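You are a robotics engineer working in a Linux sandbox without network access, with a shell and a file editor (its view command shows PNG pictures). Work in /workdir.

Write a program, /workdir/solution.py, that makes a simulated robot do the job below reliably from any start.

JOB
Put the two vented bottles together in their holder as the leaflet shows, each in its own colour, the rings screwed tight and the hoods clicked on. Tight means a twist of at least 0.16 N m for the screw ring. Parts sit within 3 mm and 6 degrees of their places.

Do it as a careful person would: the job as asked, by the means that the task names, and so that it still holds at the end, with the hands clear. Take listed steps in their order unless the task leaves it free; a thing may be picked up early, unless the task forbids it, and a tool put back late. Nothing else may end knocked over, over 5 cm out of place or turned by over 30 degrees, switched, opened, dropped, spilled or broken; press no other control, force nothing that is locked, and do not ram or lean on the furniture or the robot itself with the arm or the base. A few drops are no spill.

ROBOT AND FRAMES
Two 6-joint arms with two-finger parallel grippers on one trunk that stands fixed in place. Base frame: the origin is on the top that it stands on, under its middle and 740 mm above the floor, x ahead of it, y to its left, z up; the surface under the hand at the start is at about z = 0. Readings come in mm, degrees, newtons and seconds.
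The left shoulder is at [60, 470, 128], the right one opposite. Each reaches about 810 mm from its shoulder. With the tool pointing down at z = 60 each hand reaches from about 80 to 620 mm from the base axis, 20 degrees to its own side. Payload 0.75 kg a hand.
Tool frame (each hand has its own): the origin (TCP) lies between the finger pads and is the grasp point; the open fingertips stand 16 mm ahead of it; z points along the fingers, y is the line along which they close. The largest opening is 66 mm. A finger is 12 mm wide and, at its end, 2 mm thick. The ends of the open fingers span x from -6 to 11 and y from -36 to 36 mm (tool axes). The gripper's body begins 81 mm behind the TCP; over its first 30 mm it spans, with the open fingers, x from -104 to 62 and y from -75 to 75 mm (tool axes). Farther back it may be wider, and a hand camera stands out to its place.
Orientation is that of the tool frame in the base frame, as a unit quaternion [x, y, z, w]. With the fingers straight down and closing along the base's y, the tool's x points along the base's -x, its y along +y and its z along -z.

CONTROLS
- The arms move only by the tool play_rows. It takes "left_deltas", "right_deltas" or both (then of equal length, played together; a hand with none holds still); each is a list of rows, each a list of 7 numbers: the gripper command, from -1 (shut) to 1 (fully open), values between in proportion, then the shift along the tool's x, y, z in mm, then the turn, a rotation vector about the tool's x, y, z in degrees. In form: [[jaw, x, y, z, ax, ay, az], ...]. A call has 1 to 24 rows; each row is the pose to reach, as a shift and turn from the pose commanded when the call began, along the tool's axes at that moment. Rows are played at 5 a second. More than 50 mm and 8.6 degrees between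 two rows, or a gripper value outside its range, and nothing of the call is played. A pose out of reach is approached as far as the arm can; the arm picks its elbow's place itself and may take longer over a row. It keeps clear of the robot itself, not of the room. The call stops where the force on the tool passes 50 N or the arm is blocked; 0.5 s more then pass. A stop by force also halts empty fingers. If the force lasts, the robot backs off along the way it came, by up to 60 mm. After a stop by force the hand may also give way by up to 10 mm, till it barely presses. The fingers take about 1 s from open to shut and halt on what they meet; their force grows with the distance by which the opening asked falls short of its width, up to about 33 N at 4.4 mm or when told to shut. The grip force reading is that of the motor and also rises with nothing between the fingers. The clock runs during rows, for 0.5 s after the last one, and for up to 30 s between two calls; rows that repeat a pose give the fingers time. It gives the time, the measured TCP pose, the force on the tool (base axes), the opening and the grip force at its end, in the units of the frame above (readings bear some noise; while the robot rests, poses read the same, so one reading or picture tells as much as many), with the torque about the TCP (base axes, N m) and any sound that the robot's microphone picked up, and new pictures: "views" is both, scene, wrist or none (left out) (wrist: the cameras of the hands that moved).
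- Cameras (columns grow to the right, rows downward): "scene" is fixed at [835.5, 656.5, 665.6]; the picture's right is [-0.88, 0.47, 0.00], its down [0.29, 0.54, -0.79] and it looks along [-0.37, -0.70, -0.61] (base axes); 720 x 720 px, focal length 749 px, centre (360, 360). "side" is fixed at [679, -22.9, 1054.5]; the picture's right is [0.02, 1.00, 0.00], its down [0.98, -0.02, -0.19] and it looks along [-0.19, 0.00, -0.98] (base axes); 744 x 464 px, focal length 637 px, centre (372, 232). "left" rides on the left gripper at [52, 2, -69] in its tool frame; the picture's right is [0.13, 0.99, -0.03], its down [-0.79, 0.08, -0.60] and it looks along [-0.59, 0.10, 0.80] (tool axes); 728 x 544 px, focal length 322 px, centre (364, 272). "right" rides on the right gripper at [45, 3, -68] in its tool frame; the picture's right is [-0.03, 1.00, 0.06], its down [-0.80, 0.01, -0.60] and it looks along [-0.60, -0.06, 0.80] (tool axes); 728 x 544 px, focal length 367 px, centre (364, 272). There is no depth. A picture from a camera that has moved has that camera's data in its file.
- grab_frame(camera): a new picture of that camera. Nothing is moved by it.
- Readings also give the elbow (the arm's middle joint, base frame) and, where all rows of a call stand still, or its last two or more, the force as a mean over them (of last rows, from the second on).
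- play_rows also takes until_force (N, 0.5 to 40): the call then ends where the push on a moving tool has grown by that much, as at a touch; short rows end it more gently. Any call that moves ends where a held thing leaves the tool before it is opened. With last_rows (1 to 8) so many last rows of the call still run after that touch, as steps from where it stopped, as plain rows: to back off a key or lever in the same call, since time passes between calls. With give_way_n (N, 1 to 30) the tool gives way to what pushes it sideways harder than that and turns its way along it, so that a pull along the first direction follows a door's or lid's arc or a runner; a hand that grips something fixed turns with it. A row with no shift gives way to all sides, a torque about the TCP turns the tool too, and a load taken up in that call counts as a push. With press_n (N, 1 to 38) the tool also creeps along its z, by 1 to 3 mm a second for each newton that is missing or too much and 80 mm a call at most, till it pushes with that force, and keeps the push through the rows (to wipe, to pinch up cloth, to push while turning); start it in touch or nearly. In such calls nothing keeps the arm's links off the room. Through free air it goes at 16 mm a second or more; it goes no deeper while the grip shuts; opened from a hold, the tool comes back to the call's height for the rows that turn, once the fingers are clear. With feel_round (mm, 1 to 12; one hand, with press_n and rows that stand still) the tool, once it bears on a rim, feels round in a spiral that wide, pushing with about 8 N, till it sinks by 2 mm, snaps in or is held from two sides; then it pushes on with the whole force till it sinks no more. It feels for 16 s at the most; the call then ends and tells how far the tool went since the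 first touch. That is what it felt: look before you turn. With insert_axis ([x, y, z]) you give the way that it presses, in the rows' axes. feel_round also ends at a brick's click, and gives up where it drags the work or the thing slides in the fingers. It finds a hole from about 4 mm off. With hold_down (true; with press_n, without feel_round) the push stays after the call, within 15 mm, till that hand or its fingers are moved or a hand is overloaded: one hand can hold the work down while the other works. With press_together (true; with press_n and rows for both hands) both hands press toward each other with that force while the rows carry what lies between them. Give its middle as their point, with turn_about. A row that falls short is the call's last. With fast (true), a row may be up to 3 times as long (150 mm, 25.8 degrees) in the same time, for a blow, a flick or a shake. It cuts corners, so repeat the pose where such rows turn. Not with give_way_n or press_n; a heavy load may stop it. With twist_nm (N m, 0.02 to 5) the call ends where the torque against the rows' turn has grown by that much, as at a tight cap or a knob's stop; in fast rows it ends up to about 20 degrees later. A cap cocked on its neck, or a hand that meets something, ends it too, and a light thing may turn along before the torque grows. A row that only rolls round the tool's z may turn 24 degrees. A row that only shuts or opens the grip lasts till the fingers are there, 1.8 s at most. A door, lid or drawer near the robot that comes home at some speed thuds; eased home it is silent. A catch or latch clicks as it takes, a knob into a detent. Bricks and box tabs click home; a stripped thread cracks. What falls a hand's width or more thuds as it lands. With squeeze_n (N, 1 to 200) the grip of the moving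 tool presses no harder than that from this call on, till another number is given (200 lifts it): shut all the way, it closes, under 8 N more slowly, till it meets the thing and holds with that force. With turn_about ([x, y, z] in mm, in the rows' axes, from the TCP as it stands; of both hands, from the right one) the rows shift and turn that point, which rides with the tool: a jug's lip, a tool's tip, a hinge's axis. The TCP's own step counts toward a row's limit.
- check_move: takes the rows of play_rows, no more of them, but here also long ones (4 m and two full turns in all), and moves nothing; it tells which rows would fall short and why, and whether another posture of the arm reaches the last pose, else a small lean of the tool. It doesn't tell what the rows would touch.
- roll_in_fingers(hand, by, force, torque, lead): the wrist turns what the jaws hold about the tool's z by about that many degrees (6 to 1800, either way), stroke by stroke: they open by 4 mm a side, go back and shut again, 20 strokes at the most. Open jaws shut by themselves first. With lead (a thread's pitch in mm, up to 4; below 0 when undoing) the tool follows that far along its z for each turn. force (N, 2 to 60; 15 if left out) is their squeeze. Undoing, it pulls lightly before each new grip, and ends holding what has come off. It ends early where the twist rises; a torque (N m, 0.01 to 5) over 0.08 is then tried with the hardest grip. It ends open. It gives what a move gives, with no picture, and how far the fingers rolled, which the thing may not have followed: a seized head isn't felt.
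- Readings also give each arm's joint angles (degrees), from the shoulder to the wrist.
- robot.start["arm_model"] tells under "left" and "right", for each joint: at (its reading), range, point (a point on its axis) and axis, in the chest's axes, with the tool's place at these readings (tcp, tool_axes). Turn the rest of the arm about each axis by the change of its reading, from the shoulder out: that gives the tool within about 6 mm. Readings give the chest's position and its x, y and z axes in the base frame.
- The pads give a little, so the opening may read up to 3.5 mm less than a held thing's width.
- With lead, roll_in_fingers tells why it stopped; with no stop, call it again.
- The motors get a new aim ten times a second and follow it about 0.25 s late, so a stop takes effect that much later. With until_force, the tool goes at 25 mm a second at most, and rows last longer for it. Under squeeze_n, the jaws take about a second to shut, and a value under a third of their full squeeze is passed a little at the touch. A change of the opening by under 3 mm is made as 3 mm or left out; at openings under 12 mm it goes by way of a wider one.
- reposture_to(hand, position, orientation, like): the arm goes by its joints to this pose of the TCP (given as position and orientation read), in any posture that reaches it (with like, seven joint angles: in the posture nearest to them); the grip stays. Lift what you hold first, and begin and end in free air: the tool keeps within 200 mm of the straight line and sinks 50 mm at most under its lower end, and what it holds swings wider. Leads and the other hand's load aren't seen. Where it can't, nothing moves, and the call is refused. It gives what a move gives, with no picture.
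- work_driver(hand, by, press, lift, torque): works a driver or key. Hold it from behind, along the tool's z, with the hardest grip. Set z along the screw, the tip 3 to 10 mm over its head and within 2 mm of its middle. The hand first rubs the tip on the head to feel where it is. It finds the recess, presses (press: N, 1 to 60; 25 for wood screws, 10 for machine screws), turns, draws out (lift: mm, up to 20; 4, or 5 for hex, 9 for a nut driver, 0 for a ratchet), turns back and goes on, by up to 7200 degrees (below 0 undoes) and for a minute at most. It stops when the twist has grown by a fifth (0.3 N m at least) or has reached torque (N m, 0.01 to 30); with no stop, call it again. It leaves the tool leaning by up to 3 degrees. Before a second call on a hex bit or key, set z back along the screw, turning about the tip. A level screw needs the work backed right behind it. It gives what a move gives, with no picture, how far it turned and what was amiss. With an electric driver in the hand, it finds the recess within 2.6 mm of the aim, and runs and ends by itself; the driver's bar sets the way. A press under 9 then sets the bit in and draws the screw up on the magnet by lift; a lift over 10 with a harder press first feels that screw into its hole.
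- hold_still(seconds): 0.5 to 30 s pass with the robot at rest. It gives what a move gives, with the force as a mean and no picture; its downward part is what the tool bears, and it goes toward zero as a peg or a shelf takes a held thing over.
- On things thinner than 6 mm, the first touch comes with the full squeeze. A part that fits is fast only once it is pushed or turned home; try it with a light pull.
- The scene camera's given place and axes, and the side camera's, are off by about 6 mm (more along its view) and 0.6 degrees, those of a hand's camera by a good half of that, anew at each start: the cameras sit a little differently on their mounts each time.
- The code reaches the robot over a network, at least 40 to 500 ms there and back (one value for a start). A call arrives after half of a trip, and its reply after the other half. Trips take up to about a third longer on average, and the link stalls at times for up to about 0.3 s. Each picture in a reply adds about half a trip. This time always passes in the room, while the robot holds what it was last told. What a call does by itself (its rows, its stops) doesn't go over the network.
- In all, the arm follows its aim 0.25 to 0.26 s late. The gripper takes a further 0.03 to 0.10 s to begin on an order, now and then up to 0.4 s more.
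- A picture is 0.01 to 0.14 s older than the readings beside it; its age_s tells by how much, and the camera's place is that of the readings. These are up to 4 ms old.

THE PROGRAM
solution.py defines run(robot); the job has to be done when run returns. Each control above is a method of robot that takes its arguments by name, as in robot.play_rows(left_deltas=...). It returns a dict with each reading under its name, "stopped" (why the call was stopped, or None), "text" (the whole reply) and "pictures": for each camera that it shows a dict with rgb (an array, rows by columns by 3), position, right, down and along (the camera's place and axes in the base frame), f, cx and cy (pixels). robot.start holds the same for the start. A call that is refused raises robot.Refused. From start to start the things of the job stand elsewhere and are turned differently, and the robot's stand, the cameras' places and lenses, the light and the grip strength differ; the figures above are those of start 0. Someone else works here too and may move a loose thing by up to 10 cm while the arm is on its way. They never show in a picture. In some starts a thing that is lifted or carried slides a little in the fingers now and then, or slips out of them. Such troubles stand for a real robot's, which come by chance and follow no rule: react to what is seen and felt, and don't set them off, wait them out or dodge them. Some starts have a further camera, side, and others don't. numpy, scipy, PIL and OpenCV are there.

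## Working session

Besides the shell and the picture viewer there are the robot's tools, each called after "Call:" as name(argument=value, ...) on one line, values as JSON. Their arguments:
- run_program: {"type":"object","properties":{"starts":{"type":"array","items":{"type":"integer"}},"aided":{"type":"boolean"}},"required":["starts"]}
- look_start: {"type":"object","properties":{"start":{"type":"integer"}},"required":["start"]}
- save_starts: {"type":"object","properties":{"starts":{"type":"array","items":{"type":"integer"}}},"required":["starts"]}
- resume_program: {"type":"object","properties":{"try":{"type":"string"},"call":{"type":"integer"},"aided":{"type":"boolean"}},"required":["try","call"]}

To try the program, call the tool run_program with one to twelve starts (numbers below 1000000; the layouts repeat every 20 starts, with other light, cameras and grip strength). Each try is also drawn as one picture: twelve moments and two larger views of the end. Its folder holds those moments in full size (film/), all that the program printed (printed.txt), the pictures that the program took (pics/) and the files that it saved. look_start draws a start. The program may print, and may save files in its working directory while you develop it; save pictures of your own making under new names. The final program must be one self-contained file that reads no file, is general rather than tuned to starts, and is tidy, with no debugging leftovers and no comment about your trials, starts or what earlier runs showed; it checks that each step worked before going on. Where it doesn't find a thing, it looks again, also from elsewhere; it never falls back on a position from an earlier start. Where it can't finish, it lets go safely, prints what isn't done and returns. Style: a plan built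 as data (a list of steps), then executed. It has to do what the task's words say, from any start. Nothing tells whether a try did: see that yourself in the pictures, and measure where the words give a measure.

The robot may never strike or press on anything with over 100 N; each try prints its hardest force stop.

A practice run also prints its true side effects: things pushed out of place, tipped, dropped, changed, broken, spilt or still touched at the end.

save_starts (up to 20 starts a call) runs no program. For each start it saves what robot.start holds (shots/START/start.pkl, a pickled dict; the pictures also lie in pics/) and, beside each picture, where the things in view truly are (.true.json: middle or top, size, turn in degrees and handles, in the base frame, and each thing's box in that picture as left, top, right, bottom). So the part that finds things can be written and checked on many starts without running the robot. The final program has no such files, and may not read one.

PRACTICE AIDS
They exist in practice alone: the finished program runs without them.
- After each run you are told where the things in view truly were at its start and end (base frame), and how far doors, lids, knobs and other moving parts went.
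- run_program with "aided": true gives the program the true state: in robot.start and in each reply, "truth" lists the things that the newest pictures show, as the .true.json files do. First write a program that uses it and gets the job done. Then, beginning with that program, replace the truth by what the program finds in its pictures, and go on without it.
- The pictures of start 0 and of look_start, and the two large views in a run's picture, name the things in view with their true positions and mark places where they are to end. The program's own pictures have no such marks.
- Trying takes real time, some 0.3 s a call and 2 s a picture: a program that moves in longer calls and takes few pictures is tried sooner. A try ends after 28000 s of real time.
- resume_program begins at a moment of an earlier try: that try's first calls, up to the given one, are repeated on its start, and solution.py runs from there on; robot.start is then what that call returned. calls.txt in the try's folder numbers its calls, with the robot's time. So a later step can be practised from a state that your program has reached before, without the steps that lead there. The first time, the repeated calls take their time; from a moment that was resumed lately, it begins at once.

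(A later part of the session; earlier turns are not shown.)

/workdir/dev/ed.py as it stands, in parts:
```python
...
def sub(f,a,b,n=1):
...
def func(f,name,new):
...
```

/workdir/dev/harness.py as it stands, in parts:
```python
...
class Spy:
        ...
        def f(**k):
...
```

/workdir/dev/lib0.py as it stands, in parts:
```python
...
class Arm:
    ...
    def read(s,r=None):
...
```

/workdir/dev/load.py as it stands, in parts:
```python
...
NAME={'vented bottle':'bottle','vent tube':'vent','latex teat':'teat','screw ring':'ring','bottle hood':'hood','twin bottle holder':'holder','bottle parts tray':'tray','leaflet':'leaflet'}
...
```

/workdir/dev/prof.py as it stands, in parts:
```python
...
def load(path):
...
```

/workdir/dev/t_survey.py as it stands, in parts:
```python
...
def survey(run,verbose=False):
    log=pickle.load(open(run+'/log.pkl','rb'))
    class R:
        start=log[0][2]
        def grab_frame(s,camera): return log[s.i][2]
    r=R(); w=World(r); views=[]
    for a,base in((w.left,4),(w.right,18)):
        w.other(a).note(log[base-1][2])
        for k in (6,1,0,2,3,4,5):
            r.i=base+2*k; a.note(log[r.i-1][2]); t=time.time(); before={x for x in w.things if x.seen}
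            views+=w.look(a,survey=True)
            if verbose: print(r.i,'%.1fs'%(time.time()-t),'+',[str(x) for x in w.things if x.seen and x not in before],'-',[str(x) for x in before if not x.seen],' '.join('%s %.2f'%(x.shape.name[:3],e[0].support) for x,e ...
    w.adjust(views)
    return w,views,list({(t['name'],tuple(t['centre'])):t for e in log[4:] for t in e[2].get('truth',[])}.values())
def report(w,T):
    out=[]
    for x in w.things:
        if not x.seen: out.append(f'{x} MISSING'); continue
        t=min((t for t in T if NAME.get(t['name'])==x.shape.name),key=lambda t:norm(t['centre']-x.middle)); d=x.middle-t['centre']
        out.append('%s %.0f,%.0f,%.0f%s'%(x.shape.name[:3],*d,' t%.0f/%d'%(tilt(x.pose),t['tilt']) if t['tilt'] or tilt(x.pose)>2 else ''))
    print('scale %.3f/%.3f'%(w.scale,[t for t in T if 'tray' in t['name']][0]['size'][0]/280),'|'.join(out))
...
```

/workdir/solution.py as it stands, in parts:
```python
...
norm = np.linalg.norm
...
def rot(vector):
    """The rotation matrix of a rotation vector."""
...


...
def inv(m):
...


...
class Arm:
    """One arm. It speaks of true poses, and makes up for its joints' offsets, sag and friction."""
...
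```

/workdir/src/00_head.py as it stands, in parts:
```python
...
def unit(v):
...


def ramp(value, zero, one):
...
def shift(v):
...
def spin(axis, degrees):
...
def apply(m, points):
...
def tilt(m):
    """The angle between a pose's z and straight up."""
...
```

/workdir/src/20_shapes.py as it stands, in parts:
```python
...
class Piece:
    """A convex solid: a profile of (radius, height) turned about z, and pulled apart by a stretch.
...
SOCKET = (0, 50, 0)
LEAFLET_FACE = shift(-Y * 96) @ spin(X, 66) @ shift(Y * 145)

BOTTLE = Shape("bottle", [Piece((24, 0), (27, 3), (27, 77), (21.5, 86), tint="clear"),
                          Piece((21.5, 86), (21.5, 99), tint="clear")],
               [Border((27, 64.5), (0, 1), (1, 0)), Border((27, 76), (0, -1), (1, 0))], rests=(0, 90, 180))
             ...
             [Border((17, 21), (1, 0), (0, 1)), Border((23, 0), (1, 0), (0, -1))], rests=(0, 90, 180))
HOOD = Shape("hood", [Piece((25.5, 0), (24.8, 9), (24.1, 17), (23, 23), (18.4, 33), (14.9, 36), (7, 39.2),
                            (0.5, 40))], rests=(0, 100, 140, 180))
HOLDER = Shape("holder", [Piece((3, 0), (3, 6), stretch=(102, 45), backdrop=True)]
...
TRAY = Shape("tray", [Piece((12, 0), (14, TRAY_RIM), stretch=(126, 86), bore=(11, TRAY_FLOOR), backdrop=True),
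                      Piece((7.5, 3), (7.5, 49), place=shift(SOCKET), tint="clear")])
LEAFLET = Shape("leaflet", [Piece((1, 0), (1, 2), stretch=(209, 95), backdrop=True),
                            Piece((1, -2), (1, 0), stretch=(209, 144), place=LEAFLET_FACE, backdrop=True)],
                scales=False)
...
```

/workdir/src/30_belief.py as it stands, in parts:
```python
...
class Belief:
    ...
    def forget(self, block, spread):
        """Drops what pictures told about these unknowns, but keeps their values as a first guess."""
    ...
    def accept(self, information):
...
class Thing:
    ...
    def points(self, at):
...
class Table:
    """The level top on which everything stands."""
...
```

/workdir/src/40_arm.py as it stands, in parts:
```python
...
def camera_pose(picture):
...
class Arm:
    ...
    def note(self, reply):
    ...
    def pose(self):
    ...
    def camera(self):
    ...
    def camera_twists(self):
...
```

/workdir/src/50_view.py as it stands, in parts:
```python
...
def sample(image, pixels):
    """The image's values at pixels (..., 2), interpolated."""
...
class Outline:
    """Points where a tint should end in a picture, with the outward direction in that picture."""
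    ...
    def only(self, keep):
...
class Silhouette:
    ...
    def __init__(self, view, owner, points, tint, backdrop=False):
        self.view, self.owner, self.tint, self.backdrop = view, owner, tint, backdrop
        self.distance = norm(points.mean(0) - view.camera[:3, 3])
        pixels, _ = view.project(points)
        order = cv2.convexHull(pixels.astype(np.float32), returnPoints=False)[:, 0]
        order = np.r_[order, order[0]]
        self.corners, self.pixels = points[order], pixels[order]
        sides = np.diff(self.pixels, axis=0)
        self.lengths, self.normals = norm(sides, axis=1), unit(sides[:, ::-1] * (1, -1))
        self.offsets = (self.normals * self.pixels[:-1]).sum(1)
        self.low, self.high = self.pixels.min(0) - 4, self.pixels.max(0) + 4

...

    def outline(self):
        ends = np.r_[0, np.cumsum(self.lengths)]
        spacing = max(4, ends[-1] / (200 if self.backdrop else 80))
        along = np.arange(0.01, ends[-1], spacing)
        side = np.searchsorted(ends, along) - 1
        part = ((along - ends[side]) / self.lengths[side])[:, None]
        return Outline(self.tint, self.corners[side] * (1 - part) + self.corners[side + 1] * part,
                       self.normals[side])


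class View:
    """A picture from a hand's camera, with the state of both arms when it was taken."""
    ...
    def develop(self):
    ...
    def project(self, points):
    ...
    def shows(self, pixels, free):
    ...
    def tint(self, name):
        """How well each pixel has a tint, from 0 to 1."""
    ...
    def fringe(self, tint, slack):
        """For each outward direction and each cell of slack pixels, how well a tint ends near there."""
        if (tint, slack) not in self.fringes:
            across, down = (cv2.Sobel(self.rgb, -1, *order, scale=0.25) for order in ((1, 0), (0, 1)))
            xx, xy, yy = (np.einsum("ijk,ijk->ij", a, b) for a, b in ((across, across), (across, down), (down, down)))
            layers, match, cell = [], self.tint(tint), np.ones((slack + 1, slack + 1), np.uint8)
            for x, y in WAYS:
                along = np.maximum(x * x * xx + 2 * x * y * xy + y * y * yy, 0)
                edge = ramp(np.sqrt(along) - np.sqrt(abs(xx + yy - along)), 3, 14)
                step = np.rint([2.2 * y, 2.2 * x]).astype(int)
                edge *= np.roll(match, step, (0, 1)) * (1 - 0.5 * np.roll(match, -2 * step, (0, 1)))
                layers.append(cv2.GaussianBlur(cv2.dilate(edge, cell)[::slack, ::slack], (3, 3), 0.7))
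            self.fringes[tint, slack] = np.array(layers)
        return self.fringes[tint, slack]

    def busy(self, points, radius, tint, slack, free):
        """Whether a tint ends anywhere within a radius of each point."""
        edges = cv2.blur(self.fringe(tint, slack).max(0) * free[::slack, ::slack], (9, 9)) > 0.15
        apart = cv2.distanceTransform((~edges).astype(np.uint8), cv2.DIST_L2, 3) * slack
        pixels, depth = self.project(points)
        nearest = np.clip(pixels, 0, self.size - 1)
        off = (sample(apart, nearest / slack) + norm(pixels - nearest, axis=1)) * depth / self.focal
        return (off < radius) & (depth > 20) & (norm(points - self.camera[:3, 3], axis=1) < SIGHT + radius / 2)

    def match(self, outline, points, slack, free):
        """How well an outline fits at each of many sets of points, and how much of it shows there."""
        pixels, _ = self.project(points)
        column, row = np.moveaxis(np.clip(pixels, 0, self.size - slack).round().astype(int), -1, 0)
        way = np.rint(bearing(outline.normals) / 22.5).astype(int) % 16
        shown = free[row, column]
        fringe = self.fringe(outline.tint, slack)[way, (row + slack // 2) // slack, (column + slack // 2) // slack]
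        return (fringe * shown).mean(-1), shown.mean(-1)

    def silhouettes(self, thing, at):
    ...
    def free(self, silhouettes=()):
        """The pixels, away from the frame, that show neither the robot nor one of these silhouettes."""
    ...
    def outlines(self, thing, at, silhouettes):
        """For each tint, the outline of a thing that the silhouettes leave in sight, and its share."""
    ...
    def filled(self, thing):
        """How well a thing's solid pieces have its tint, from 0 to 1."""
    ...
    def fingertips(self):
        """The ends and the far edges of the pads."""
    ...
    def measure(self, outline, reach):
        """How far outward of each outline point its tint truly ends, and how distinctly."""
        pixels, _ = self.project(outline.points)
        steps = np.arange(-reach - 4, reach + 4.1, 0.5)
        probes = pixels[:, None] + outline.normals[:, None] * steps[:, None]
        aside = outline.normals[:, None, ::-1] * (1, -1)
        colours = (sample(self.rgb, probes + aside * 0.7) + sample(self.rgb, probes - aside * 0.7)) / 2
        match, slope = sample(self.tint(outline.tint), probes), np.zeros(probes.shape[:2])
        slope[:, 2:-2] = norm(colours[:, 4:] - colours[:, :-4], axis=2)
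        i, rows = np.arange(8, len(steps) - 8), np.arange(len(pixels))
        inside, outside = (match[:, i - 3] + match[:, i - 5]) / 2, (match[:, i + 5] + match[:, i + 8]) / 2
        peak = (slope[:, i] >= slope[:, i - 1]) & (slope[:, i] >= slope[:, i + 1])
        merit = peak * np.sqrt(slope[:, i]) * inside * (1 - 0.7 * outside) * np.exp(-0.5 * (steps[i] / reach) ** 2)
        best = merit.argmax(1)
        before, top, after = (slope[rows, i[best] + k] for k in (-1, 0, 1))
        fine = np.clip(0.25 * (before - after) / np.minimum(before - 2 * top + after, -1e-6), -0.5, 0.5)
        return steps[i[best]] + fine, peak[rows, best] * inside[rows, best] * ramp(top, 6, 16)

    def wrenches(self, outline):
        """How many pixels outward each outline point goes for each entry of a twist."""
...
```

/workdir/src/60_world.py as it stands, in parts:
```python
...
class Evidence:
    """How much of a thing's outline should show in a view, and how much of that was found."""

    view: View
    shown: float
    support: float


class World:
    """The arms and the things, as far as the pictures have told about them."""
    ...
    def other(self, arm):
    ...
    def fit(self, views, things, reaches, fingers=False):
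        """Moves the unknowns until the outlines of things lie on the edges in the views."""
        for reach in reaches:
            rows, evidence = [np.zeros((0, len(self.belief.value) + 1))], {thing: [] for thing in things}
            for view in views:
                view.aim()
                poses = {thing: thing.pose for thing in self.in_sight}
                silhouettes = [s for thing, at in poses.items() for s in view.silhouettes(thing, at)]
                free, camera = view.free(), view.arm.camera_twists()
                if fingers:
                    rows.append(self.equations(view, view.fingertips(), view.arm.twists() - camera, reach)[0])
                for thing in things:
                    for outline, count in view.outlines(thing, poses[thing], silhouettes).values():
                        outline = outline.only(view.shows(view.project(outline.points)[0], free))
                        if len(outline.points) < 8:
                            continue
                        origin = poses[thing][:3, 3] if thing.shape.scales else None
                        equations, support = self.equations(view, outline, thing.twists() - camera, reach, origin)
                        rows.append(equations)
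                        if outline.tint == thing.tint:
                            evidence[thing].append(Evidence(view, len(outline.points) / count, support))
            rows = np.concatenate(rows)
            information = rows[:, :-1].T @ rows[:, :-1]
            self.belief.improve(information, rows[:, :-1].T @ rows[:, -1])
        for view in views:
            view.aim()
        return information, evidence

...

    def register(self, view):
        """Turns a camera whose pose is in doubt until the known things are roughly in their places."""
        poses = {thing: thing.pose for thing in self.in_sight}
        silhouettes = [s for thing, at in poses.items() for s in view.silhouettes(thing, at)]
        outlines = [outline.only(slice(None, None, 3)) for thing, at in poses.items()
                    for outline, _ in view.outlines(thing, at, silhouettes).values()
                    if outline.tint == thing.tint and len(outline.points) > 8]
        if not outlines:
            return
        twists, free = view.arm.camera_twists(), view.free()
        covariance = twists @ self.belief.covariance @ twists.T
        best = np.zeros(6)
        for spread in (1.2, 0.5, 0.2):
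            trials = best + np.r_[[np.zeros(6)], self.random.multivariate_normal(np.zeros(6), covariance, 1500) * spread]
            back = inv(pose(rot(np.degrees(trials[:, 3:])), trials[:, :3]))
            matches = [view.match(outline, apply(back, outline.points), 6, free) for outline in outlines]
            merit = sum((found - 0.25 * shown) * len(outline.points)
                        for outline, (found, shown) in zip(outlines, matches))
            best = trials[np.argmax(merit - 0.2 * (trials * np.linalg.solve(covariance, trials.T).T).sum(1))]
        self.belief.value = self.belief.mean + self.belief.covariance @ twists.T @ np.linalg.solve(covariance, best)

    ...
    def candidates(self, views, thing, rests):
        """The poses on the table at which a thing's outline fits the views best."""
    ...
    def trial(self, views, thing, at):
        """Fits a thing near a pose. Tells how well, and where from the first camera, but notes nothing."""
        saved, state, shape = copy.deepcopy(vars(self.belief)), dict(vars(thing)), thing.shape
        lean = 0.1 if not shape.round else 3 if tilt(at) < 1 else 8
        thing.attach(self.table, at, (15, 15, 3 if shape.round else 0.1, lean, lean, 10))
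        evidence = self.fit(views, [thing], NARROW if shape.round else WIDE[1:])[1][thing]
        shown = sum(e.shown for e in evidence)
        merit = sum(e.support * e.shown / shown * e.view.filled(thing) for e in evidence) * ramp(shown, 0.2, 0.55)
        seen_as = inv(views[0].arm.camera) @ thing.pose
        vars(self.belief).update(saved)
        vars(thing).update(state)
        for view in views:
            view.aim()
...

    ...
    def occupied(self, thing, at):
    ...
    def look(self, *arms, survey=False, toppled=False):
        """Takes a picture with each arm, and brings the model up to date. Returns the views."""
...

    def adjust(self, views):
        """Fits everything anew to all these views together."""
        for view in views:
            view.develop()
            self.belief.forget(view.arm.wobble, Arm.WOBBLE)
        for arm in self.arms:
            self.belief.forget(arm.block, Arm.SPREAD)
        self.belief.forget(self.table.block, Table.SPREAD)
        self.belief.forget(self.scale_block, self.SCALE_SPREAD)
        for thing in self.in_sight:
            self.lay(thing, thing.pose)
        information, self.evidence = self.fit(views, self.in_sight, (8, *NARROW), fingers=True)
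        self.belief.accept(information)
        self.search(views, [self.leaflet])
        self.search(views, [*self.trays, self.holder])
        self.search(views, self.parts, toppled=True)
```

```bash
cd /workdir && python3 - <<'E'
import sys; sys.path.insert(0,'dev')
from ed import *
func('50_view','outline','''
    def outline(self):
        lengths = norm(np.diff(self.corners if self.backdrop else self.pixels, axis=0), axis=1)
        ends = np.r_[0, np.cumsum(lengths)]
        along = np.arange(0.01, ends[-1], max(4, ends[-1] / (200 if self.backdrop else 80)))
        side = np.searchsorted(ends, along) - 1
        part = ((along - ends[side]) / lengths[side])[:, None]
        return Outline(self.tint, self.corners[side] * (1 - part) + self.corners[side + 1] * part,
                       self.normals[side])
''')
sub('50_view','''        sides = np.diff(self.pixels, axis=0)
        self.lengths, self.normals = norm(sides, axis=1), unit(sides[:, ::-1] * (1, -1))
''','''        self.normals = unit(np.diff(self.pixels, axis=0)[:, ::-1] * (1, -1))
''')
sub('50_view','cv2.DIST_L2, 3) * slack','cv2.DIST_L2, 3).clip(0, 1e4) * slack')
sub('50_view','''        return steps[i[best]] + fine, peak[rows, best] * inside[rows, best] * ramp(top, 6, 16)''','''        quality = peak * inside * (1 - 0.7 * outside * (outline.tint == "pale"))
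        return steps[i[best]] + fine, quality[rows, best] * ramp(top, 6, 16)''')
E
cat > dev/t_shape.py <<'E'
from load import *
def from_truth(r,T):
    w=World(r); s=[t for t in T if 'tray' in t['name']][0]['size'][0]/280; z0=np.mean([t['foot_top_z'][0] for t in T if NAME.get(t['name']) in('tray','holder','leaflet')])
    w.belief.value[w.scale_block]=w.belief.mean[w.scale_block]=s-.98; w.belief.value[w.table.block]=w.belief.mean[w.table.block]=z0
    w.belief.covariance[w.scale_block,w.scale_block]=.001**2; w.belief.covariance[w.table.block,w.table.block]=.1
    P=r.start['pictures']['side']; C=camera_pose(P)
    for t in sorted(T,key=lambda t:'tray' not in t['name']):
        c=[x for x in w.things if x.shape.name==NAME.get(t['name']) and not x.seen]
        if not c: continue
        if len(c)==2 and c[0].tint in COLOURS:
            q=apply(inv(C),np.array(t['centre'])+Z*(20 if c[0].shape is BOTTLE else 0)); u,v=(q[:2]/q[2]*P['f']+[P['cx'],P['cy']]).astype(int); h=cv2.cvtColor(P['rgb'][v-18:v+18,u-22:u+22],cv2.COLOR_RGB2HSV_FULL); n=lambda a,b:((h[...,0]>a)&(h[...,0]<b)&(h[...,1]>90)).sum()
            c=c if n(100,140)>n(0,25) else c[::-1]
        x=c[0]
        if t['tilt']>3: continue
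        w.lay(x,shift(t['centre'])@spin(Z,t['yaw']%180)@shift(-x.shape.middle*x.scale)); w.belief.covariance[x.block[:2],x.block[:2]]=.1
    return w
def fitted(s):
    log=pickle.load(open(f'runs/011_start{s}/log.pkl','rb')); T=list({(t['name'],t['centre'][1]>100):t for e in log[4:] for t in e[2].get('truth',[])}.values())
    class R:
        start=log[0][2]
        def grab_frame(s,camera): return s.rep
    r=R(); w=from_truth(r,T); views=[]; w.search=lambda *a,**k:None
    for a,base in((w.left,4),(w.right,18)):
        w.other(a).note(log[base-1][2])
        for k in (6,1,0,2,3,4,5):
            r.rep=log[base+2*k][2]; a.note(log[base+2*k-1][2]); seen=w.in_sight; views+=w.look(a,survey=True)
            for x in seen: x.seen=True
    for v in views: v.develop()
    w.fit(views,w.in_sight,NARROW,True)
    return w,views
if __name__=='__main__':
    D={}
    for s in (10,1,5,7,11,13,14,17,18,19):
        w,views=fitted(s); print(s,w.left.white*100,w.right.white*100,w.belief.value[w.left.block],)
        for v in views:
            S=[x for t in w.in_sight for x in v.silhouettes(t,t.pose)]; free=v.free()
            for t,o in [(t,o) for t in w.in_sight for o,_ in v.outlines(t,t.pose,S).values()]+[(None,v.fingertips())]:
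                if t: o=o.only(v.shows(v.project(o.points)[0],free))
                if len(o.points)<8 or norm(o.points[0]-v.camera[:3,3])>480: continue
                m,q=v.measure(o,4); g=v.wrenches(o)[:,:3]; M=t.pose if t else v.arm.pose; p=apply(inv(M),o.points)/(t.scale if t else 1); n=unit(g)@M[:3,:3]
                D.setdefault((t.shape.name if t else 'finger',o.tint in('clear',)),[]).append(np.c_[p,n,m/norm(g,axis=1),q])
    for k,d in D.items():
        d=np.concatenate(d); el=np.degrees(np.arcsin(d[:,5].clip(-1,1))); key=np.c_[np.round(d[:,2]/(60 if k[0]=='leaflet' else 4))*(60 if k[0]=='leaflet' else 4),np.round(el/20)*20]
        if k[0] in('tray','holder','leaflet') and not k[1]: key=np.c_[key,abs(d[:,3])>abs(d[:,4])]
        if k[0]=='ring': key=np.c_[key,(d[:,:2]*d[:,3:5]).sum(1)>0]
        out=[]
        for u in np.unique(key,axis=0):
            e=d[(key==u).all(1)]
            if len(e)>len(d)/80 and (e[:,7]>.2).any(): out.append('%s:%+.1f(%d)'%(','.join('%d'%a for a in u),np.median(e[e[:,7]>.2,6]),100*e[:,7].mean()))
        print(k,' '.join(out))
E
python3 dev/t_shape.py
```

```text
10 [ 98.1  98.7 103.2] [102.3  97.3 100.4] [-0.2 -0.9  0.3  0.5  1.1  3.0  5.8  0.7 -2.4  0.6  0.4 -0.1 -4.1 -0.9 -0.7  0.3 -0.3 -0.2]
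1 [106.1 100.2  93.8] [101.3 104.9  93.8] [ 1.9  0.1 -0.7 -6.3 -1.2 -0.9 -6.1  7.3 -0.5  0.1  0.1  0.1 -0.2 -1.5  0.1  0.3 -0.2 -0.5]
5 [nan nan nan] [100.0 100.0 100.0] [nan nan nan nan nan nan nan nan nan nan nan nan nan nan nan nan nan nan]
7 [108.0  99.1  92.9] [105.4 102.7  91.9] [ 0.9 -0.2 -0.1 -1.9  2.7  0.8  7.7  4.3  3.1  0.7 -0.0  0.0  1.7 -1.2  6.0  0.0  0.3 -1.0]
11 [103.4 101.4  95.1] [nan nan nan] [nan nan nan nan nan nan nan nan nan nan nan nan nan nan nan nan nan nan]
13 [nan nan nan] [100.0 100.0 100.0] [nan nan nan nan nan nan nan nan nan nan nan nan nan nan nan nan nan nan]
14 [nan nan nan] [100.0 100.0 100.0] [nan nan nan nan nan nan nan nan nan nan nan nan nan nan nan nan nan nan]
17 [nan nan nan] [100.0 100.0 100.0] [nan nan nan nan nan nan nan nan nan nan nan nan nan nan nan nan nan nan]
18 [nan nan nan] [100.0 100.0 100.0] [nan nan nan nan nan nan nan nan nan nan nan nan nan nan nan nan nan nan]
19 [105.9 100.5  93.5] [104.7 101.6  93.7] [ 0.4 -0.6 -0.6 -1.4 -1.0  0.9 -4.1  3.2 -4.3  0.3  0.7 -0.1 -2.6  2.1  5.2 -0.2 -0.3  0.1]
('tray', False) 0,-20,0:-0.2(88) 12,0,0:+0.1(97) 12,0,1:+0.0(97) 12,20,0:+0.0(89) 12,20,1:-0.2(85) 12,40,0:-0.4(82) 12,40,1:-0.2(80)
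('tray', True) 4,-40:+2.3(73) 4,-20:+0.2(74) 4,0:-0.1(85) 8,0:-0.1(77) 12,0:-1.0(81) 16,0:+0.2(88) 20,0:-0.1(85) 24,0:-0.2(87) 28,0:-0.9(92) 32,0:-0.3(89) 36,0:-0.2(86) 40,0:-1.5(78) 44,0:-0.9(73) 48,0:-0.9(67) 48,20:-1.5(62) 48,40:-1.8(69)
('holder', False) 0,-40,1:-2.4(99) 0,-20,0:-0.7(98) 0,-20,1:-0.8(99) 0,0,0:-0.1(99) 4,0,0:+0.0(99) 4,20,0:-0.1(99) 4,40,0:-0.2(95) 4,40,1:+0.0(99) 4,60,1:+0.4(95) 8,0,0:-0.0(100) 8,20,0:-0.0(99)
('bottle', True) 4,-20:+0.2(98) 4,0:-0.2(99) 8,0:-0.6(97) 16,0:-0.5(96) 28,0:-0.1(87) 40,0:-0.1(85) 76,0:-0.6(96) 76,20:-1.1(98) 100,20:-0.3(99) 100,40:-0.4(99)
('hood', False) 0,-20:+0.5(95) 0,0:-0.5(91) 4,0:-0.3(93) 8,0:-0.1(92) 12,0:-0.0(98) 16,0:+0.1(95) 20,20:+0.1(95) 24,20:+0.2(94) 32,20:+0.3(96) 32,40:+0.3(95)
('teat', False) 0,-40:-0.6(99) 0,-20:-0.2(99) 0,0:+0.0(99) 4,0:+0.0(99) 4,20:-0.2(97) 16,40:-0.3(86) 36,20:-0.1(79) 40,40:-0.4(68)
('ring', False) 0,-20,1:-0.1(76) 0,0,1:-0.2(74) 16,0,1:+0.1(79) 16,20,1:-0.0(77) 16,40,1:+0.0(65) 20,-40,0:-0.1(66) 20,-20,0:-0.1(75) 20,0,0:-0.3(75) 20,20,0:-0.3(72) 20,40,0:-0.1(68) 20,40,1:-0.1(72)
('finger', False) -28,0:-0.1(96) -24,0:-0.0(95) -20,0:-0.0(95) -16,0:-0.0(94) -12,0:-0.0(94) -8,0:-0.0(94) -4,0:+0.0(96) 0,0:+0.0(98) 4,0:+0.0(99) 8,0:+0.0(89) 12,0:+0.0(86) 16,20:-0.0(89)
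('holder', True) 4,-40:-0.1(100) 4,-20:+0.8(96) 4,0:-0.7(93) 8,-40:+0.1(100) 8,-20:+1.1(94) 8,0:-0.7(87) 12,0:-1.4(92) 16,0:-1.7(95) 20,0:-3.1(100) 24,0:-3.3(97) 28,0:-2.8(100) 32,0:-2.4(96) 32,20:-2.2(92) 32,40:-0.7(86) 32,60:-0.1(94)
('bottle', False) 64,-40:-0.1(56) 64,-20:-0.0(53) 64,0:+0.1(48) 76,0:+0.4(17) 76,20:-0.1(47) 76,40:-0.2(47)
('leaflet', False) 0,-40,1:-0.2(99) 0,-20,1:+0.2(96) 0,0,1:-0.0(80) 0,20,0:+0.4(86) 0,40,0:-0.1(100) 60,0,1:+0.5(99) 60,20,0:-3.0(82) 60,20,1:-3.0(100) 120,20,0:-3.6(27)
('vent', False) 0,-20:-0.5(72) 0,0:-0.2(93) 4,0:-0.2(56) 12,0:-0.4(65) 72,-20:-0.0(99) 72,0:-0.0(99) 72,20:+0.0(98) 72,40:+0.1(96) 76,0:+0.0(98) 76,20:+0.1(95)/workdir/src/60_world.py:136: RuntimeWarning: invalid value encountered in divide
  view.arm.white[:] = np.median(pixels / pixels.mean(1, keepdims=True), 0)
/workdir/src/50_view.py:158: RuntimeWarning: invalid value encountered in cast
  polygon = np.clip(silhouette.pixels, -20000, 20000).astype(np.int32)
```

```bash
cd /workdir && python3 - <<'E'
import sys; sys.path.insert(0,'dev')
from ed import *
sub('60_world','np.median(pixels / pixels.mean(1, keepdims=True), 0)','np.median(unit(pixels + 1.0), 0) * 3 ** 0.5')
sub('dev/t_shape.py','''w.belief.value[w.left.block],)''','''' '.join('%s %.2f'%(x,np.mean([e.support for e in E])) for x,E in w.fit(views,w.in_sight,(3,))[1].items() if np.mean([e.support for e in E])<.75))''')
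sub('dev/t_shape.py','''        print(k,' '.join(out))''','''        if k[0] in ('hood','ring','bottle','teat'): print(k,' '.join(out))''')
sub('20_shapes','''Piece((25.5, 0), (24.8, 9), (24.1, 17), (23, 23), (18.4, 33), (14.9, 36), (7, 39.2),
                            (0.5, 40))''','''Piece((25.2, 0), (24.8, 10), (24.2, 17), (23.1, 23), (21.5, 28), (18.7, 33),
                            (14.9, 36.4), (7, 39.3), (0.5, 40))''')
sub('20_shapes','''Piece((7.5, 3), (7.5, 49)''','''Piece((7, 3), (7, 49)''')
E
python3 dev/t_shape.py
```

```text
10 [ 98.1  98.7 103.2] [102.3  97.3 100.4] leaflet 0.68
1 [105.9 100.0  93.7] [101.2 104.7  93.7] tray 0.72 tray 0.73 leaflet 0.73 teal bottle 0.00 teal ring 0.00 orange bottle 0.00 blue vent 0.66 orange ring 0.00
5 [101.4 104.0  94.5] [101.9 105.3  92.3] tray 0.69 leaflet 0.65 teal bottle 0.00 orange bottle 0.01
7 [107.7  98.9  92.8] [105.2 102.5  91.8] tray 0.69 leaflet 0.65 teal bottle 0.00 orange bottle 0.00
11 [103.3 101.3  95.1] [101.0 101.4  97.6] leaflet 0.74 teal bottle 0.00 orange bottle 0.00
13 [105.1  96.5  98.3] [100.0 102.6  97.5] tray 0.74 leaflet 0.55
14 [105.2  98.8  95.6] [102.8 101.1  96.0] tray 0.74 leaflet 0.71 teal bottle 0.00 orange bottle 0.01
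17 [101.1 102.3  96.5] [101.4  98.4 100.3] leaflet 0.74
18 [101.0  98.6 100.3] [ 95.2 104.5 100.2] leaflet 0.60 orange hood 0.72
19 [105.7 100.4  93.4] [104.5 101.5  93.7] leaflet 0.64
('bottle', True) 4,-20:+0.1(97) 4,0:-0.3(98) 8,0:-0.8(98) 16,0:-0.6(96) 24,0:-0.3(92) 28,0:-0.1(85) 32,0:-0.2(81) 36,0:-0.1(73) 48,0:-0.4(77) 60,0:-0.8(92) 68,0:+0.1(92) 76,0:-0.3(96) 76,20:-1.0(97) 100,20:-0.3(99) 100,40:-0.3(99)
('hood', False) 0,-20:+0.5(95) 0,0:-0.3(89) 4,0:-0.3(89) 8,0:-0.0(89) 12,0:-0.1(92) 16,0:+0.1(93) 20,20:+0.2(93) 24,20:+0.2(90) 28,20:+0.2(95) 32,40:+0.4(96)
('teat', False) 0,-40:-0.6(99) 0,-20:-0.3(99) 0,0:+0.0(99) 4,0:+0.0(99) 4,20:-0.2(98) 16,40:-0.3(89) 36,20:-0.1(84) 40,40:-0.4(71)
('ring', False) 0,-20,1:-0.0(89) 0,0,1:-0.2(89) 16,0,1:+0.1(91) 16,20,1:+0.0(90) 16,40,1:+0.0(87) 20,-40,0:-0.1(84) 20,-20,0:-0.2(89) 20,0,0:-0.3(88) 20,20,0:-0.3(88) 20,40,0:-0.1(83) 20,40,1:-0.1(83)
('bottle', False) 64,-40:-0.1(59) 64,-20:-0.0(49) 64,0:+0.1(34) 76,0:+0.0(20) 76,20:-0.1(45) 76,40:-0.2(53)
```

```bash
cd /workdir && python3 - <<'E'
import sys; sys.path.insert(0,'dev')
from ed import *
sub('20_shapes','(24, 0), (27, 3), (27, 77), (21.5, 86)','(24, 0), (26.7, 3), (26.7, 75), (21.2, 86)')
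sub('20_shapes','Piece((21.5, 86), (21.5, 99)','Piece((21.2, 86), (21.2, 99)')
sub('20_shapes','spin(X, 66)','spin(X, 65)')
sub('dev/t_survey.py','''    r=R(); w=World(r); views=[]
''','''    r=R(); w=World(r); views=[]; T=list({(t['name'],tuple(t['centre'])):t for e in log[4:] for t in e[2].get('truth',[])}.values()); tr=w.trial; w.M=[]
    def trial(vs,x,at):
        m,sa=tr(vs,x,at); p=apply(vs[0].camera@sa,x.shape.middle*x.scale); d=min(norm(t['centre']-p) for t in T if NAME.get(t['name'])==x.shape.name)
        if m>.4 or x.shape is LEAFLET: w.M.append('%s%s%d@%d'%('' if d<45 else '!',x.shape.name[:3],100*m,r.i if len(vs)==1 else 99))
        return m,sa
    w.trial=trial
''')
sub('dev/t_survey.py',"report(w,T)\n","report(w,T); print('   ',*w.M)\n")
sub('dev/t_survey.py','''    out=[]
''','''    out=[]; ds=[x.middle-min((t for t in T if NAME.get(t['name'])==x.shape.name),key=lambda t:norm(t['centre']-x.middle))['centre'] for x in w.things if x.seen]; d0=np.median(ds,0); print(d0,end=' ')
''')
sub('dev/t_survey.py',"d=x.middle-t['centre']\n","d=x.middle-t['centre']-d0\n        if norm(d)<3 and abs(tilt(x.pose)-t['tilt'])<3: continue\n")
E
cat > dev/all.sh <<'E'
(python3 dev/t_survey.py 10 1 5 7 11 > v/o1.txt 2>&1 &  python3 dev/t_survey.py 13 14 17 18 19 > v/o2.txt 2>&1; wait); cat v/o1.txt v/o2.txt
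E
bash dev/all.sh
```

```text
10 58s [-5.5  0.7  1.3] scale 0.975/0.979 tra 0,3,0|tra -247,-186,0|leaflet MISSING|rin 0,-1,-3|bot 96,-120,0|hoo -0,-2,-3
    tra92@16 !tra68@16 !tra53@16 hol99@16 !hol67@16 !hol63@16 !hol61@16 !bot66@16 !bot47@16 ven90@16 ven54@16 tea99@16 !rin47@16 hoo79@16 !bot67@16 rin99@16 !bot67@8 !bot90@10 rin99@10 tea99@10 ven99@30 ven67@30 !ven46@30 ven43@30 hoo67@30 lea55@99 !lea26@99 !lea16@99 !lea22@99 bot87@99
1 129s [-4.3 24.0  9.3] scale 0.917/0.932 tra -175,-339,1|tra 0,6,1|leaflet MISSING|bot 2,1,-3|hoo -1,2,-3|bot -0,-41,0|blue vent MISSING|latex teat MISSING|hoo -11,-36,2 t3/0
    !tra64@16 !hol47@16 !bot49@16 ven82@16 !ven70@16 ven65@16 ven54@16 !tea61@16 !tea45@16 !tea41@16 !rin52@16 bot93@16 !bot46@16 !bot88@16 !bot53@16 !rin50@16 hoo76@16 !tra40@6 !tra66@6 !hol53@6 !hol49@6 !hol59@6 !bot63@6 !rin51@6 ven100@4 !ven53@4 !rin68@4 !hoo89@4 tra43@8 !tea54@8 tea46@8 !ven51@8 !ven43@8 !rin42@8 !bot54@10 !bot47@10 !tea60@10 !tea55@10 rin81@10 !ven54@10 !rin42@10 !rin54@12 !hol53@14 !hol56@14 !hol57@14 !hol63@14 !bot51@14 ven45@14 ven52@14 ven44@14 ven46@14 !rin55@14 !rin41@14 !tra65@30 !tra42@30 !bot41@30 !ven90@30 !ven49@30 !ven40@30 !tea99@30 !tea73@30 !hoo92@30 !tra50@20 !tra71@20 !bot85@20 !rin95@20 !tra70@18 !tra64@22 !tra59@22 !tra52@22 !rin89@24 tra47@26 ven99@26 ven54@26 ven58@26 ven43@26 !tra57@28 !tra62@28 !lea10@99 !lea5@99 !lea6@99 !lea14@99
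5 36s [2.0 1.3 3.2] scale 0.949/0.957 tra -237,268,1|leaflet MISSING|bot -5,-0,-2|ven 225,290,20 t137/84|tea -3,-1,-2|rin -4,-2,-3|hoo -5,-2,-3
    tra88@16 !tra63@16 hol58@16 !hol49@16 !bot43@16 ven88@16 ven70@16 tea99@16 !rin45@16 hoo54@16 bot98@16 !bot62@6 !bot50@6 rin99@6 !rin51@6 hoo95@6 !tea54@6 !ven82@4 tea99@30 rin99@30 tra59@20 !tra62@20 !tra45@20 !tra42@20 hoo93@20 bot98@28 hoo90@28 lea52@99 !lea16@99 lea15@99 lea14@99
7 87s [-10.3  -1.0   3.2] scale 0.939/0.946 bot 3,-0,1
    tra90@16 hol99@16 hol99@16 !hol44@16 !bot62@16 !bot45@16 ven97@16 ven54@16 ven45@16 tea94@16 !tea46@16 rin98@16 !rin45@16 hoo93@16 !hoo51@16 !bot47@16 tra89@6 !bot42@6 !tea42@6 tra89@4 tra51@8 tra54@8 !bot69@8 !bot47@8 !tea44@8 tra43@10 !tra41@10 tra62@12 !tra43@14 tra85@14 !tra43@14 tra71@30 tra71@30 tra61@30 !tra41@30 !bot51@30 !bot40@30 ven100@30 ven56@30 !ven48@30 tea100@30 rin94@30 hoo91@20 bot91@18 !bot47@18 !bot52@24 !bot40@24 !bot45@26 lea56@99 !lea10@99 !lea10@99 !lea12@99 bot97@99
11 33s [-0.3  1.2  3.5] scale 0.957/0.961 tra 0,-5,0|leaflet MISSING|bot -0,-4,0|rin 1,-3,-1|hoo 0,-5,0|ven 175,295,3 t89/76|tea 283,-74,-3
    tra80@16 hol99@16 !hol46@16 ven92@16 ven40@16 tea100@16 !bot63@16 rin99@16 !rin57@16 !hoo53@16 hoo92@16 tra84@6 !tea47@6 tra85@4 bot95@4 !bot42@4 !ven59@4 !ven65@4 !tea47@4 !tea44@4 tra41@8 tra41@8 !bot66@8 !tea40@8 tra54@10 !tra48@10 !bot56@10 !tea49@10 !tea55@10 !tra45@12 tra88@14 tra62@30 !tra43@30 !tra49@30 !bot61@30 !bot46@30 rin98@30 !rin53@30 hoo88@30 bot96@18 lea29@99 lea15@99 !lea16@99 !lea10@99
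13 43s [ 2.6 -3.1  2.0] scale 0.999/1.004 tra 1,3,1|tra -314,-198,1|leaflet MISSING|ven 2,3,0 t86/82|hoo -1,-1,-3|ven -1,-1,-3
    tra92@16 !tra64@16 !tra49@16 hol99@16 !hol67@16 !hol49@16 bot99@16 ven93@16 ven49@16 !ven41@16 tea91@16 !tea44@16 !rin47@16 hoo91@16 !bot61@6 rin98@6 rin44@10 tea85@10 !tea46@10 rin98@30 !rin41@30 !hoo66@30 hoo63@30 ven100@30 ven64@30 ven46@30 bot86@18 lea34@99 !lea21@99 !lea20@99 !lea21@99
14 49s [-2.7 -4.4  3.3] scale 1.002/1.007 tra 3,3,0|tra -242,-184,0|leaflet MISSING|bot -4,-0,-3|ven 3,1,0 t76/76|hoo -4,-0,-3|bot 3,2,0|ven -3,-0,-3|rin -2,-1,-3|hoo 4,0,0
    tra91@16 !tra42@16 !tra68@16 hol98@16 !hol85@16 !hol61@16 !hol58@16 !bot57@16 ven63@16 ven68@16 tea84@16 !tea47@16 bot99@16 !bot49@16 !bot64@16 !rin56@16 hoo83@16 !tea44@6 !bot55@4 rin99@4 !hoo51@4 !tea45@4 !rin40@8 !tea42@10 !rin40@10 !tea47@12 hoo70@30 ven99@30 ven70@30 ven52@30 tea99@30 rin98@30 bot99@20 lea58@99 lea25@99 !lea31@99 !lea18@99
17 36s [-0.8  5.5  4.9] scale 0.937/0.943 tra -224,-167,1|leaflet MISSING|hoo 2,-2,-3|bot 2,-3,-2|ven 146,383,-24 t87/0|tea 2,-2,-2|rin 2,-1,-3
    tra57@16 !tra67@16 tra54@16 tra82@16 hol100@16 !hol67@16 !hol70@16 !bot81@16 ven99@16 ven73@16 ven40@16 tea63@16 !tea57@16 rin96@16 !rin55@16 hoo76@16 !bot67@6 !tea57@6 !tea42@6 !tea62@6 bot86@4 !ven57@4 !ven50@4 !ven64@4 tea100@8 !hoo43@10 hoo80@30 bot98@30 !bot65@30 !bot51@30 rin98@30 lea47@99 !lea17@99 !lea20@99 !lea14@99
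18 78s [-8.7  1.6  2.6] scale 1.027/1.029 tra 2,-3,1|leaflet MISSING|bot 3,-3,1|ven -1,3,-2 t89/87|rin 2,-2,-1
    tra84@16 !tra42@16 hol99@16 !hol69@16 hol67@16 !hol42@16 !bot57@16 ven77@16 ven42@16 tea96@16 rin99@16 !rin52@16 hoo71@16 !bot60@16 !tra41@6 tra77@4 !tea43@4 tra62@8 tra65@8 !bot61@8 !bot40@8 tea89@10 !bot46@30 ven86@30 ven61@30 ven50@30 rin92@30 !rin45@30 hoo78@30 bot99@20 !bot47@20 lea31@99 !lea30@99 !lea24@99 !lea23@99 bot91@99
19 38s [ 3.7 -3.1  0.3] scale 1.011/1.011 tra 1,4,1|tra -239,-253,1|leaflet MISSING|bot 1,3,1|hoo -1,-3,-2|ven -1,-3,-2|hoo 1,3,1
    tra90@16 !tra41@16 hol99@16 !hol64@16 hol54@16 bot81@16 ven93@16 ven40@16 tea87@16 !tea46@16 !bot52@16 rin93@16 !rin47@16 hoo92@16 !tra71@6 !tra45@6 !tea60@8 !bot61@10 rin99@30 !rin62@30 hoo96@30 ven99@30 ven63@30 ven40@30 !bot42@22 !bot43@24 !bot50@26 tea80@26 bot97@28 lea26@99 !lea17@99 !lea12@99 !lea10@99
```

```bash
cd /workdir && python3 - <<'E'
import sys; sys.path.insert(0,'dev')
from ed import *
sub('20_shapes','shift(Y * 145)','shift(Y * 155)')
sub('20_shapes','stretch=(209, 144)','stretch=(209, 135)')
sub('50_view','''        quality = peak * inside * (1 - 0.7 * outside * (outline.tint == "pale"))
        return steps[i[best]] + fine, quality[rows, best] * ramp(top, 6, 16)''','''        edge = probes[rows, i[best], None]
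        skew = norm(sample(self.rgb, edge + aside) - sample(self.rgb, edge - aside), axis=2)[:, 0] / (top + 1)
        contrast = norm(colours[rows, i[best] - 4] - colours[rows, i[best] + 4], axis=1)
        quality = (peak * inside * (1 - outside * (0.7 if outline.tint == "pale" else 0.1)))[rows, best]
        return steps[i[best]] + fine, quality * ramp(contrast, 8, 20) * ramp(skew, 0.7, 0.35)''')
sub('50_view','np.array(layers)','np.array(layers, np.float16)')
sub('50_view','self.fringe(tint, slack).max(0) * free','self.fringe(tint, slack).astype(np.float32).max(0) * free')
sub('50_view','(fringe * shown).mean(-1)','(fringe.astype(np.float32) * shown).mean(-1)')
func('60_world','register','''
    def register(self, view):
        """Tries out values of the unknowns until the known things are roughly where a view shows them."""
        view.aim()
        silhouettes = [s for thing in self.in_sight for s in view.silhouettes(thing, thing.pose)]
        free, camera = view.free(), view.arm.camera_twists()
        lines = [(outline.only(slice(None, None, 3)), thing.twists() - camera) for thing in self.in_sight
                 for outline, _ in view.outlines(thing, thing.pose, silhouettes).values()
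                 if outline.tint == thing.tint and len(outline.points) > 8]
        best = np.zeros(len(self.belief.value))
        for spread in (1.3, 0.7, 0.35, 0.15) if lines else ():
            trials = self.random.multivariate_normal(best, self.belief.covariance * spread ** 2, 1500, check_valid="ignore")
            merit = 0
            for outline, twists in lines:
                moves = trials @ twists.T
                found, shown = view.match(outline, apply(pose(rot(np.degrees(moves[:, 3:])), moves[:, :3]), outline.points), 6, free)
                merit += (found - 0.2 * shown) * len(outline.points)
            best = trials[np.argsort(-merit)[:3]].mean(0)
        self.belief.value = self.belief.value + best
''')
func('60_world','search','''
    def search(self, views, things, toppled=False, least=0.55):
        """Looks for those of these things that are lost; also for toppled ones, if asked."""
        finds = []
        for thing in {(thing.shape, thing.tint): thing for thing in things if not thing.seen}.values():
            rests = thing.shape.rests if toppled else (0,)
            finds += [(*self.trial(views, thing, at), thing) for at in self.candidates(views, thing, rests)]
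        for merit, seen_as, like in sorted(finds, key=lambda entry: -entry[0]):
            at = views[0].camera @ seen_as
            lost = [thing for thing in things if not thing.seen and (thing.shape, thing.tint) == (like.shape, like.tint)]
            if merit > least and lost and not self.occupied(like, at):
                self.lay(lost[0], at)
                self.belief.accept(self.fit(views, lost[:1], NARROW if like.shape.round else WIDE)[0])
''')
func('60_world','look','''
    def look(self, *arms):
        """Takes a picture with each arm, and brings the model up to date. Returns the views."""
        views = [View(arm, self.other(arm)) for arm in arms]
        self.update(views, WIDE)
        return views

    def update(self, views, reaches, fingers=False):
        """Fits the known things to views. Those that should show there but do not are lost."""
        information, self.evidence = self.fit(views, self.in_sight, reaches, fingers)
        self.belief.accept(information)
        for thing, evidence in self.evidence.items():
            if thing.parent is self.table and evidence.shown > 0.45 and evidence.support < 0.3:
                thing.seen = False

    def calibrate(self, views):
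        """Learns the arms' errors from how the trays and the holder show in the first views."""
        waiting = list(views)
        for view, least in [(view, least) for least in (0.72, 0.55, 1) for view in views]:
            if view not in waiting:
                continue
            before = self.belief.value
            self.register(view)
            self.belief.value = before if Evidence.of(
                self.fit([view], self.in_sight, WIDE, fingers=True)[1].values()).support < 0.5 else self.belief.value
            view.aim()
            self.search([view], [self.holder, self.trays[view.arm.side == "right"]], least=least)
            information, evidence = self.fit([view], self.in_sight, WIDE, fingers=True)
            evidence = Evidence.of(evidence.values())
            if evidence.shown > 0.5 and evidence.support > 0.55:
                self.belief.accept(information)
                waiting.remove(view)
            else:
                self.belief.value = self.belief.mean.copy()
''')
func('60_world','adjust','''
    def adjust(self, views):
        """Fits everything anew to all these views together."""
        for view in views:
            self.belief.forget(view.arm.wobble, Arm.WOBBLE)
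        for arm in self.arms:
            self.belief.forget(arm.block, Arm.SPREAD)
        self.belief.forget(self.table.block, Table.SPREAD)
        self.belief.forget(self.scale_block, self.SCALE_SPREAD)
        for thing in self.in_sight:
            self.lay(thing, thing.pose)
        self.update(views, (8, *NARROW), fingers=True)

    def discover(self, views):
        """Finds the arms' errors and all the things from the first views."""
        self.calibrate(views)
        self.adjust(views)
        self.search(views, [self.holder, self.leaflet])
        self.search(views, self.trays)
        self.balance(views)
        self.search(views, self.parts, least=0.7)
        self.search(views, self.parts, toppled=True)
        self.adjust(views)
''')
func('60_world','calibrate','''
    def calibrate(self, views):
        """Learns the arms' errors from how the trays and the holder show in the first views."""
        waiting = list(views)
        for least, view in itertools.product((0.72, 0.55), views):
            if view in waiting:
                self.register(view)
                information, evidence = self.fit([view], self.in_sight, WIDE, fingers=True)
                evidence = sum(evidence.values(), Evidence())
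                if evidence.shown > 0.5 and evidence.support > 0.55:
                    self.belief.accept(information)
                    waiting.remove(view)
                else:
                    self.belief.value = self.belief.mean.copy()
                    self.belief.accept(self.fit([view], [], (30, *WIDE), fingers=True)[0])
            view.aim()
            self.search([view], [self.holder, self.trays[view.arm.side == "right"]], least=least)
''')
func('60_world','balance','''
    def balance(self, views):
        """Learns each camera's white from the holder and the leaflet."""
        whites = {arm.side: [np.ones((1, 3))] for arm in self.arms}
        for view in views:
            white = [s for thing in (self.holder, self.leaflet) if thing.seen for s in view.silhouettes(thing, thing.pose)]
            usable = ~view.free(white) & view.free() & (view.tint("pale") > 0.5) & (view.raw.max(2) < 250)
            whites[view.arm.side].append(view.raw[usable] + 1.0)
        for arm in self.arms:
            arm.white[:] = np.median(unit(np.concatenate(whites[arm.side])), 0) * 3 ** 0.5
        for view in views:
            view.develop()
''')
sub('60_world','''    """How much of a thing's outline should show in a view, and how much of that was found."""

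    view: View
    shown: float
    support: float
''','''    """How much outline should show in some views, and how much was found; a whole one counts 1."""

    shown: float = 0.0
    found: float = 0.0

    def __add__(self, other):
        return Evidence(self.shown + other.shown, self.found + other.found)

    @property
    def support(self):
        return self.found / max(self.shown, 1e-6)
''')
sub('60_world','{thing: [] for thing in things}','dict.fromkeys(things, Evidence())')
sub('60_world','''                        if outline.tint == thing.tint:
                            evidence[thing].append(Evidence(view, len(outline.points) / count, support))
''','''                        if outline.tint == thing.tint and norm(outline.points - view.camera[:3, 3], axis=1).mean() < SIGHT:
                            shown = len(outline.points) / count
                            evidence[thing] += Evidence(shown, shown * support)
''')
sub('60_world','''        shown = sum(e.shown for e in evidence)
        merit = sum(e.support * e.shown / shown * e.view.filled(thing) for e in evidence) * ramp(shown, 0.2, 0.55)
''','''        filling = np.concatenate([[1], *(view.filling(thing) for view in views)]).mean()
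        merit = evidence.support * ramp(evidence.shown / len(views) ** 0.5, 0.2, 0.55) * ramp(filling, 0.2, 0.7)
''')
func('50_view','filled','''
    def filling(self, thing):
        """How well points inside a thing's solid pieces have its tint."""
        points = [(s.outline().points + 1.5 * s.corners.mean(0)) / 2.5
                  for s, piece in zip(self.silhouettes(thing, thing.pose), thing.shape.pieces)
                  if s.tint == thing.tint and (piece.backdrop or not piece.bore)]
        if not points:
            return []
        pixels = self.project(np.concatenate(points))[0]
        return sample(self.tint(thing.tint), pixels)[self.shows(pixels, self.free())]
''')
sub('dev/t_survey.py','''            views+=w.look(a,survey=True)
''','''            views.append(View(a,w.other(a))); views[-1].i=r.i
''')
s=open('dev/t_survey.py').read(); s='\n'.join(l for l in s.split('\n') if 'if verbose' not in l).replace('w.adjust(views)','w.discover(views)').replace('r.i if len','vs[0].i if len'); open('dev/t_survey.py','w').write(s)
E
bash dev/all.sh
```

```text
10 94s [-4.8  0.5  3.8] scale 0.973/0.979 
    hol99@16 !hol68@16 !hol57@16 tra92@16 !tra65@16 tra78@30 !tra69@30 lea78@99 !lea53@99 !lea54@99 lea57@99 bot89@99 ven93@99 tea97@99 tea98@99 rin94@99 !rin40@99 hoo75@99 bot94@99 rin98@99 hoo54@99 ven73@99 hoo72@99 hoo58@99 hoo57@99
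1 113s [ 0.2 -8.9  1.4] scale 0.930/0.932 tra 5,2,-0|hol -174,159,0|leaflet MISSING|tea 5,2,1|rin 5,1,-0|orange bottle MISSING|ven 5,2,-0|hoo 6,-0,-0
    !tra61@16 !tra43@16 !hol42@6 !hol49@6 !tra67@6 !hol72@4 !hol64@4 !hol44@4 tra91@4 tra81@30 !tra73@30 !tra52@30 !tra47@30 lea52@99 lea3@99 !lea17@99 !lea44@99 bot79@99 ven96@99 ven81@99 tea91@99 tea91@99 rin95@99 !rin43@99 hoo79@99 rin91@99 !rin55@99 hoo68@99 !bot46@99 hoo64@99 hoo56@99 hoo57@99 hoo52@99
5 68s [6.3 2.8 6.8] scale 0.946/0.957 teal bottle MISSING
    !hol45@16 tra86@16 !tra59@16 hol97@6 hol96@6 tra81@30 !tra76@30 lea74@99 !lea54@99 lea14@99 !lea49@99 bot41@99 ven97@99 tea93@99 tea96@99 rin94@99 hoo76@99 bot95@99 rin96@99 hoo88@99 bot41@99 ven76@99
7 74s [-10.4  -0.9   2.7] scale 0.941/0.946 leaflet MISSING|teal bottle MISSING
    !hol42@16 tra91@16 !hol45@6 hol99@8 !hol51@8 tra72@30 lea50@99 lea44@99 lea30@99 !lea24@99 bot55@99 ven96@99 tea85@99 tea93@99 rin93@99 !rin40@99 hoo80@99 bot98@99 rin92@99 hoo87@99 bot50@99 ven70@99
11 68s [1.5 1.3 2.6] scale 0.959/0.961 tra -1,3,0|tra 1,-4,0|bot 0,-4,-0|hoo 1,-4,0|bot -1,3,-1|ven -1,3,-1 t76/76|hoo -1,4,-0
    hol99@16 !hol41@16 tra81@16 tra60@30 tra74@20 tra74@20 lea64@99 lea47@99 lea9@99 !lea19@99 bot94@99 ven96@99 tea98@99 tea96@99 rin92@99 !rin48@99 hoo83@99 bot79@99 rin90@99 !rin48@99 !hoo54@99 hoo81@99 ven79@99
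13 88s [ 4.4 -3.2  2.3] scale 1.005/1.004 tra -229,215,1|hol -165,102,0|leaflet MISSING|ven -1,-1,-4|hoo -1,-1,-4|bot -1,-1,-3
    !hol70@16 !hol45@16 tra89@16 !tra60@16 !hol85@6 !hol42@6 hol41@6 tra80@30 !tra82@30 !lea16@99 !lea22@99 !lea9@99 lea75@99 bot98@99 ven87@99 tea87@99 tea97@99 rin92@99 !rin48@99 !hoo57@99 hoo88@99 bot89@99 rin92@99 hoo64@99 ven81@99 hoo79@99 hoo64@99
14 125s [-2.1 -3.9  5.6] scale 0.996/1.007 tra -3,-0,0|bot -4,1,-0|hoo -4,1,1
    hol95@16 !hol80@16 !hol70@16 tra90@16 !tra66@16 tra91@30 !tra65@30 lea78@99 !lea51@99 lea16@99 !lea48@99 bot95@99 ven95@99 tea99@99 tea88@99 rin95@99 hoo71@99 bot85@99 rin96@99 !rin41@99 hoo66@99 ven80@99 hoo70@99 hoo51@99 hoo46@99
17 95s [-0.3  4.3  7.1] scale 0.933/0.943 
    hol99@16 !hol62@16 !hol70@16 !tra62@16 tra85@6 !tra51@6 tra49@30 tra88@20 tra88@20 lea78@99 lea60@99 lea12@99 lea14@99 bot83@99 ven92@99 ven90@99 tea87@99 tea80@99 rin95@99 !rin43@99 hoo74@99 bot90@99 rin84@99 hoo63@99 hoo63@99 hoo41@99 hoo43@99
18 100s [-6.6  1.4  2.3] scale 1.031/1.029 tra -1,4,1|tra 3,-2,1|bot 4,-3,1|tea -1,3,-0|rin -0,4,-1|hoo -1,3,-0|bot -2,4,1|ven -1,5,-1 t88/87|rin 3,-1,-1
    hol97@16 hol71@16 tra82@16 tra49@30 tra73@20 lea61@99 lea61@99 !lea35@99 !lea47@99 bot94@99 ven91@99 tea95@99 tea88@99 rin93@99 !rin51@99 hoo76@99 bot82@99 rin95@99 hoo62@99 ven75@99 hoo59@99 hoo40@99 hoo42@99
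19 63s [ 4.6 -2.1  1.4] scale 1.014/1.011 tra -1,-5,0|bot 1,3,-0|ven -1,-5,0|tea -0,-4,0|rin -0,-4,-1|hoo -1,-5,-0|bot -1,-5,1
    !hol62@16 tra89@16 !hol50@6 !hol52@4 hol99@8 hol71@8 tra91@30 tra62@30 !tra43@30 lea73@99 lea57@99 lea13@99 !lea6@99 bot87@99 ven90@99 tea94@99 tea78@99 rin93@99 !rin47@99 hoo93@99 bot89@99 rin95@99 hoo85@99 ven83@99
```

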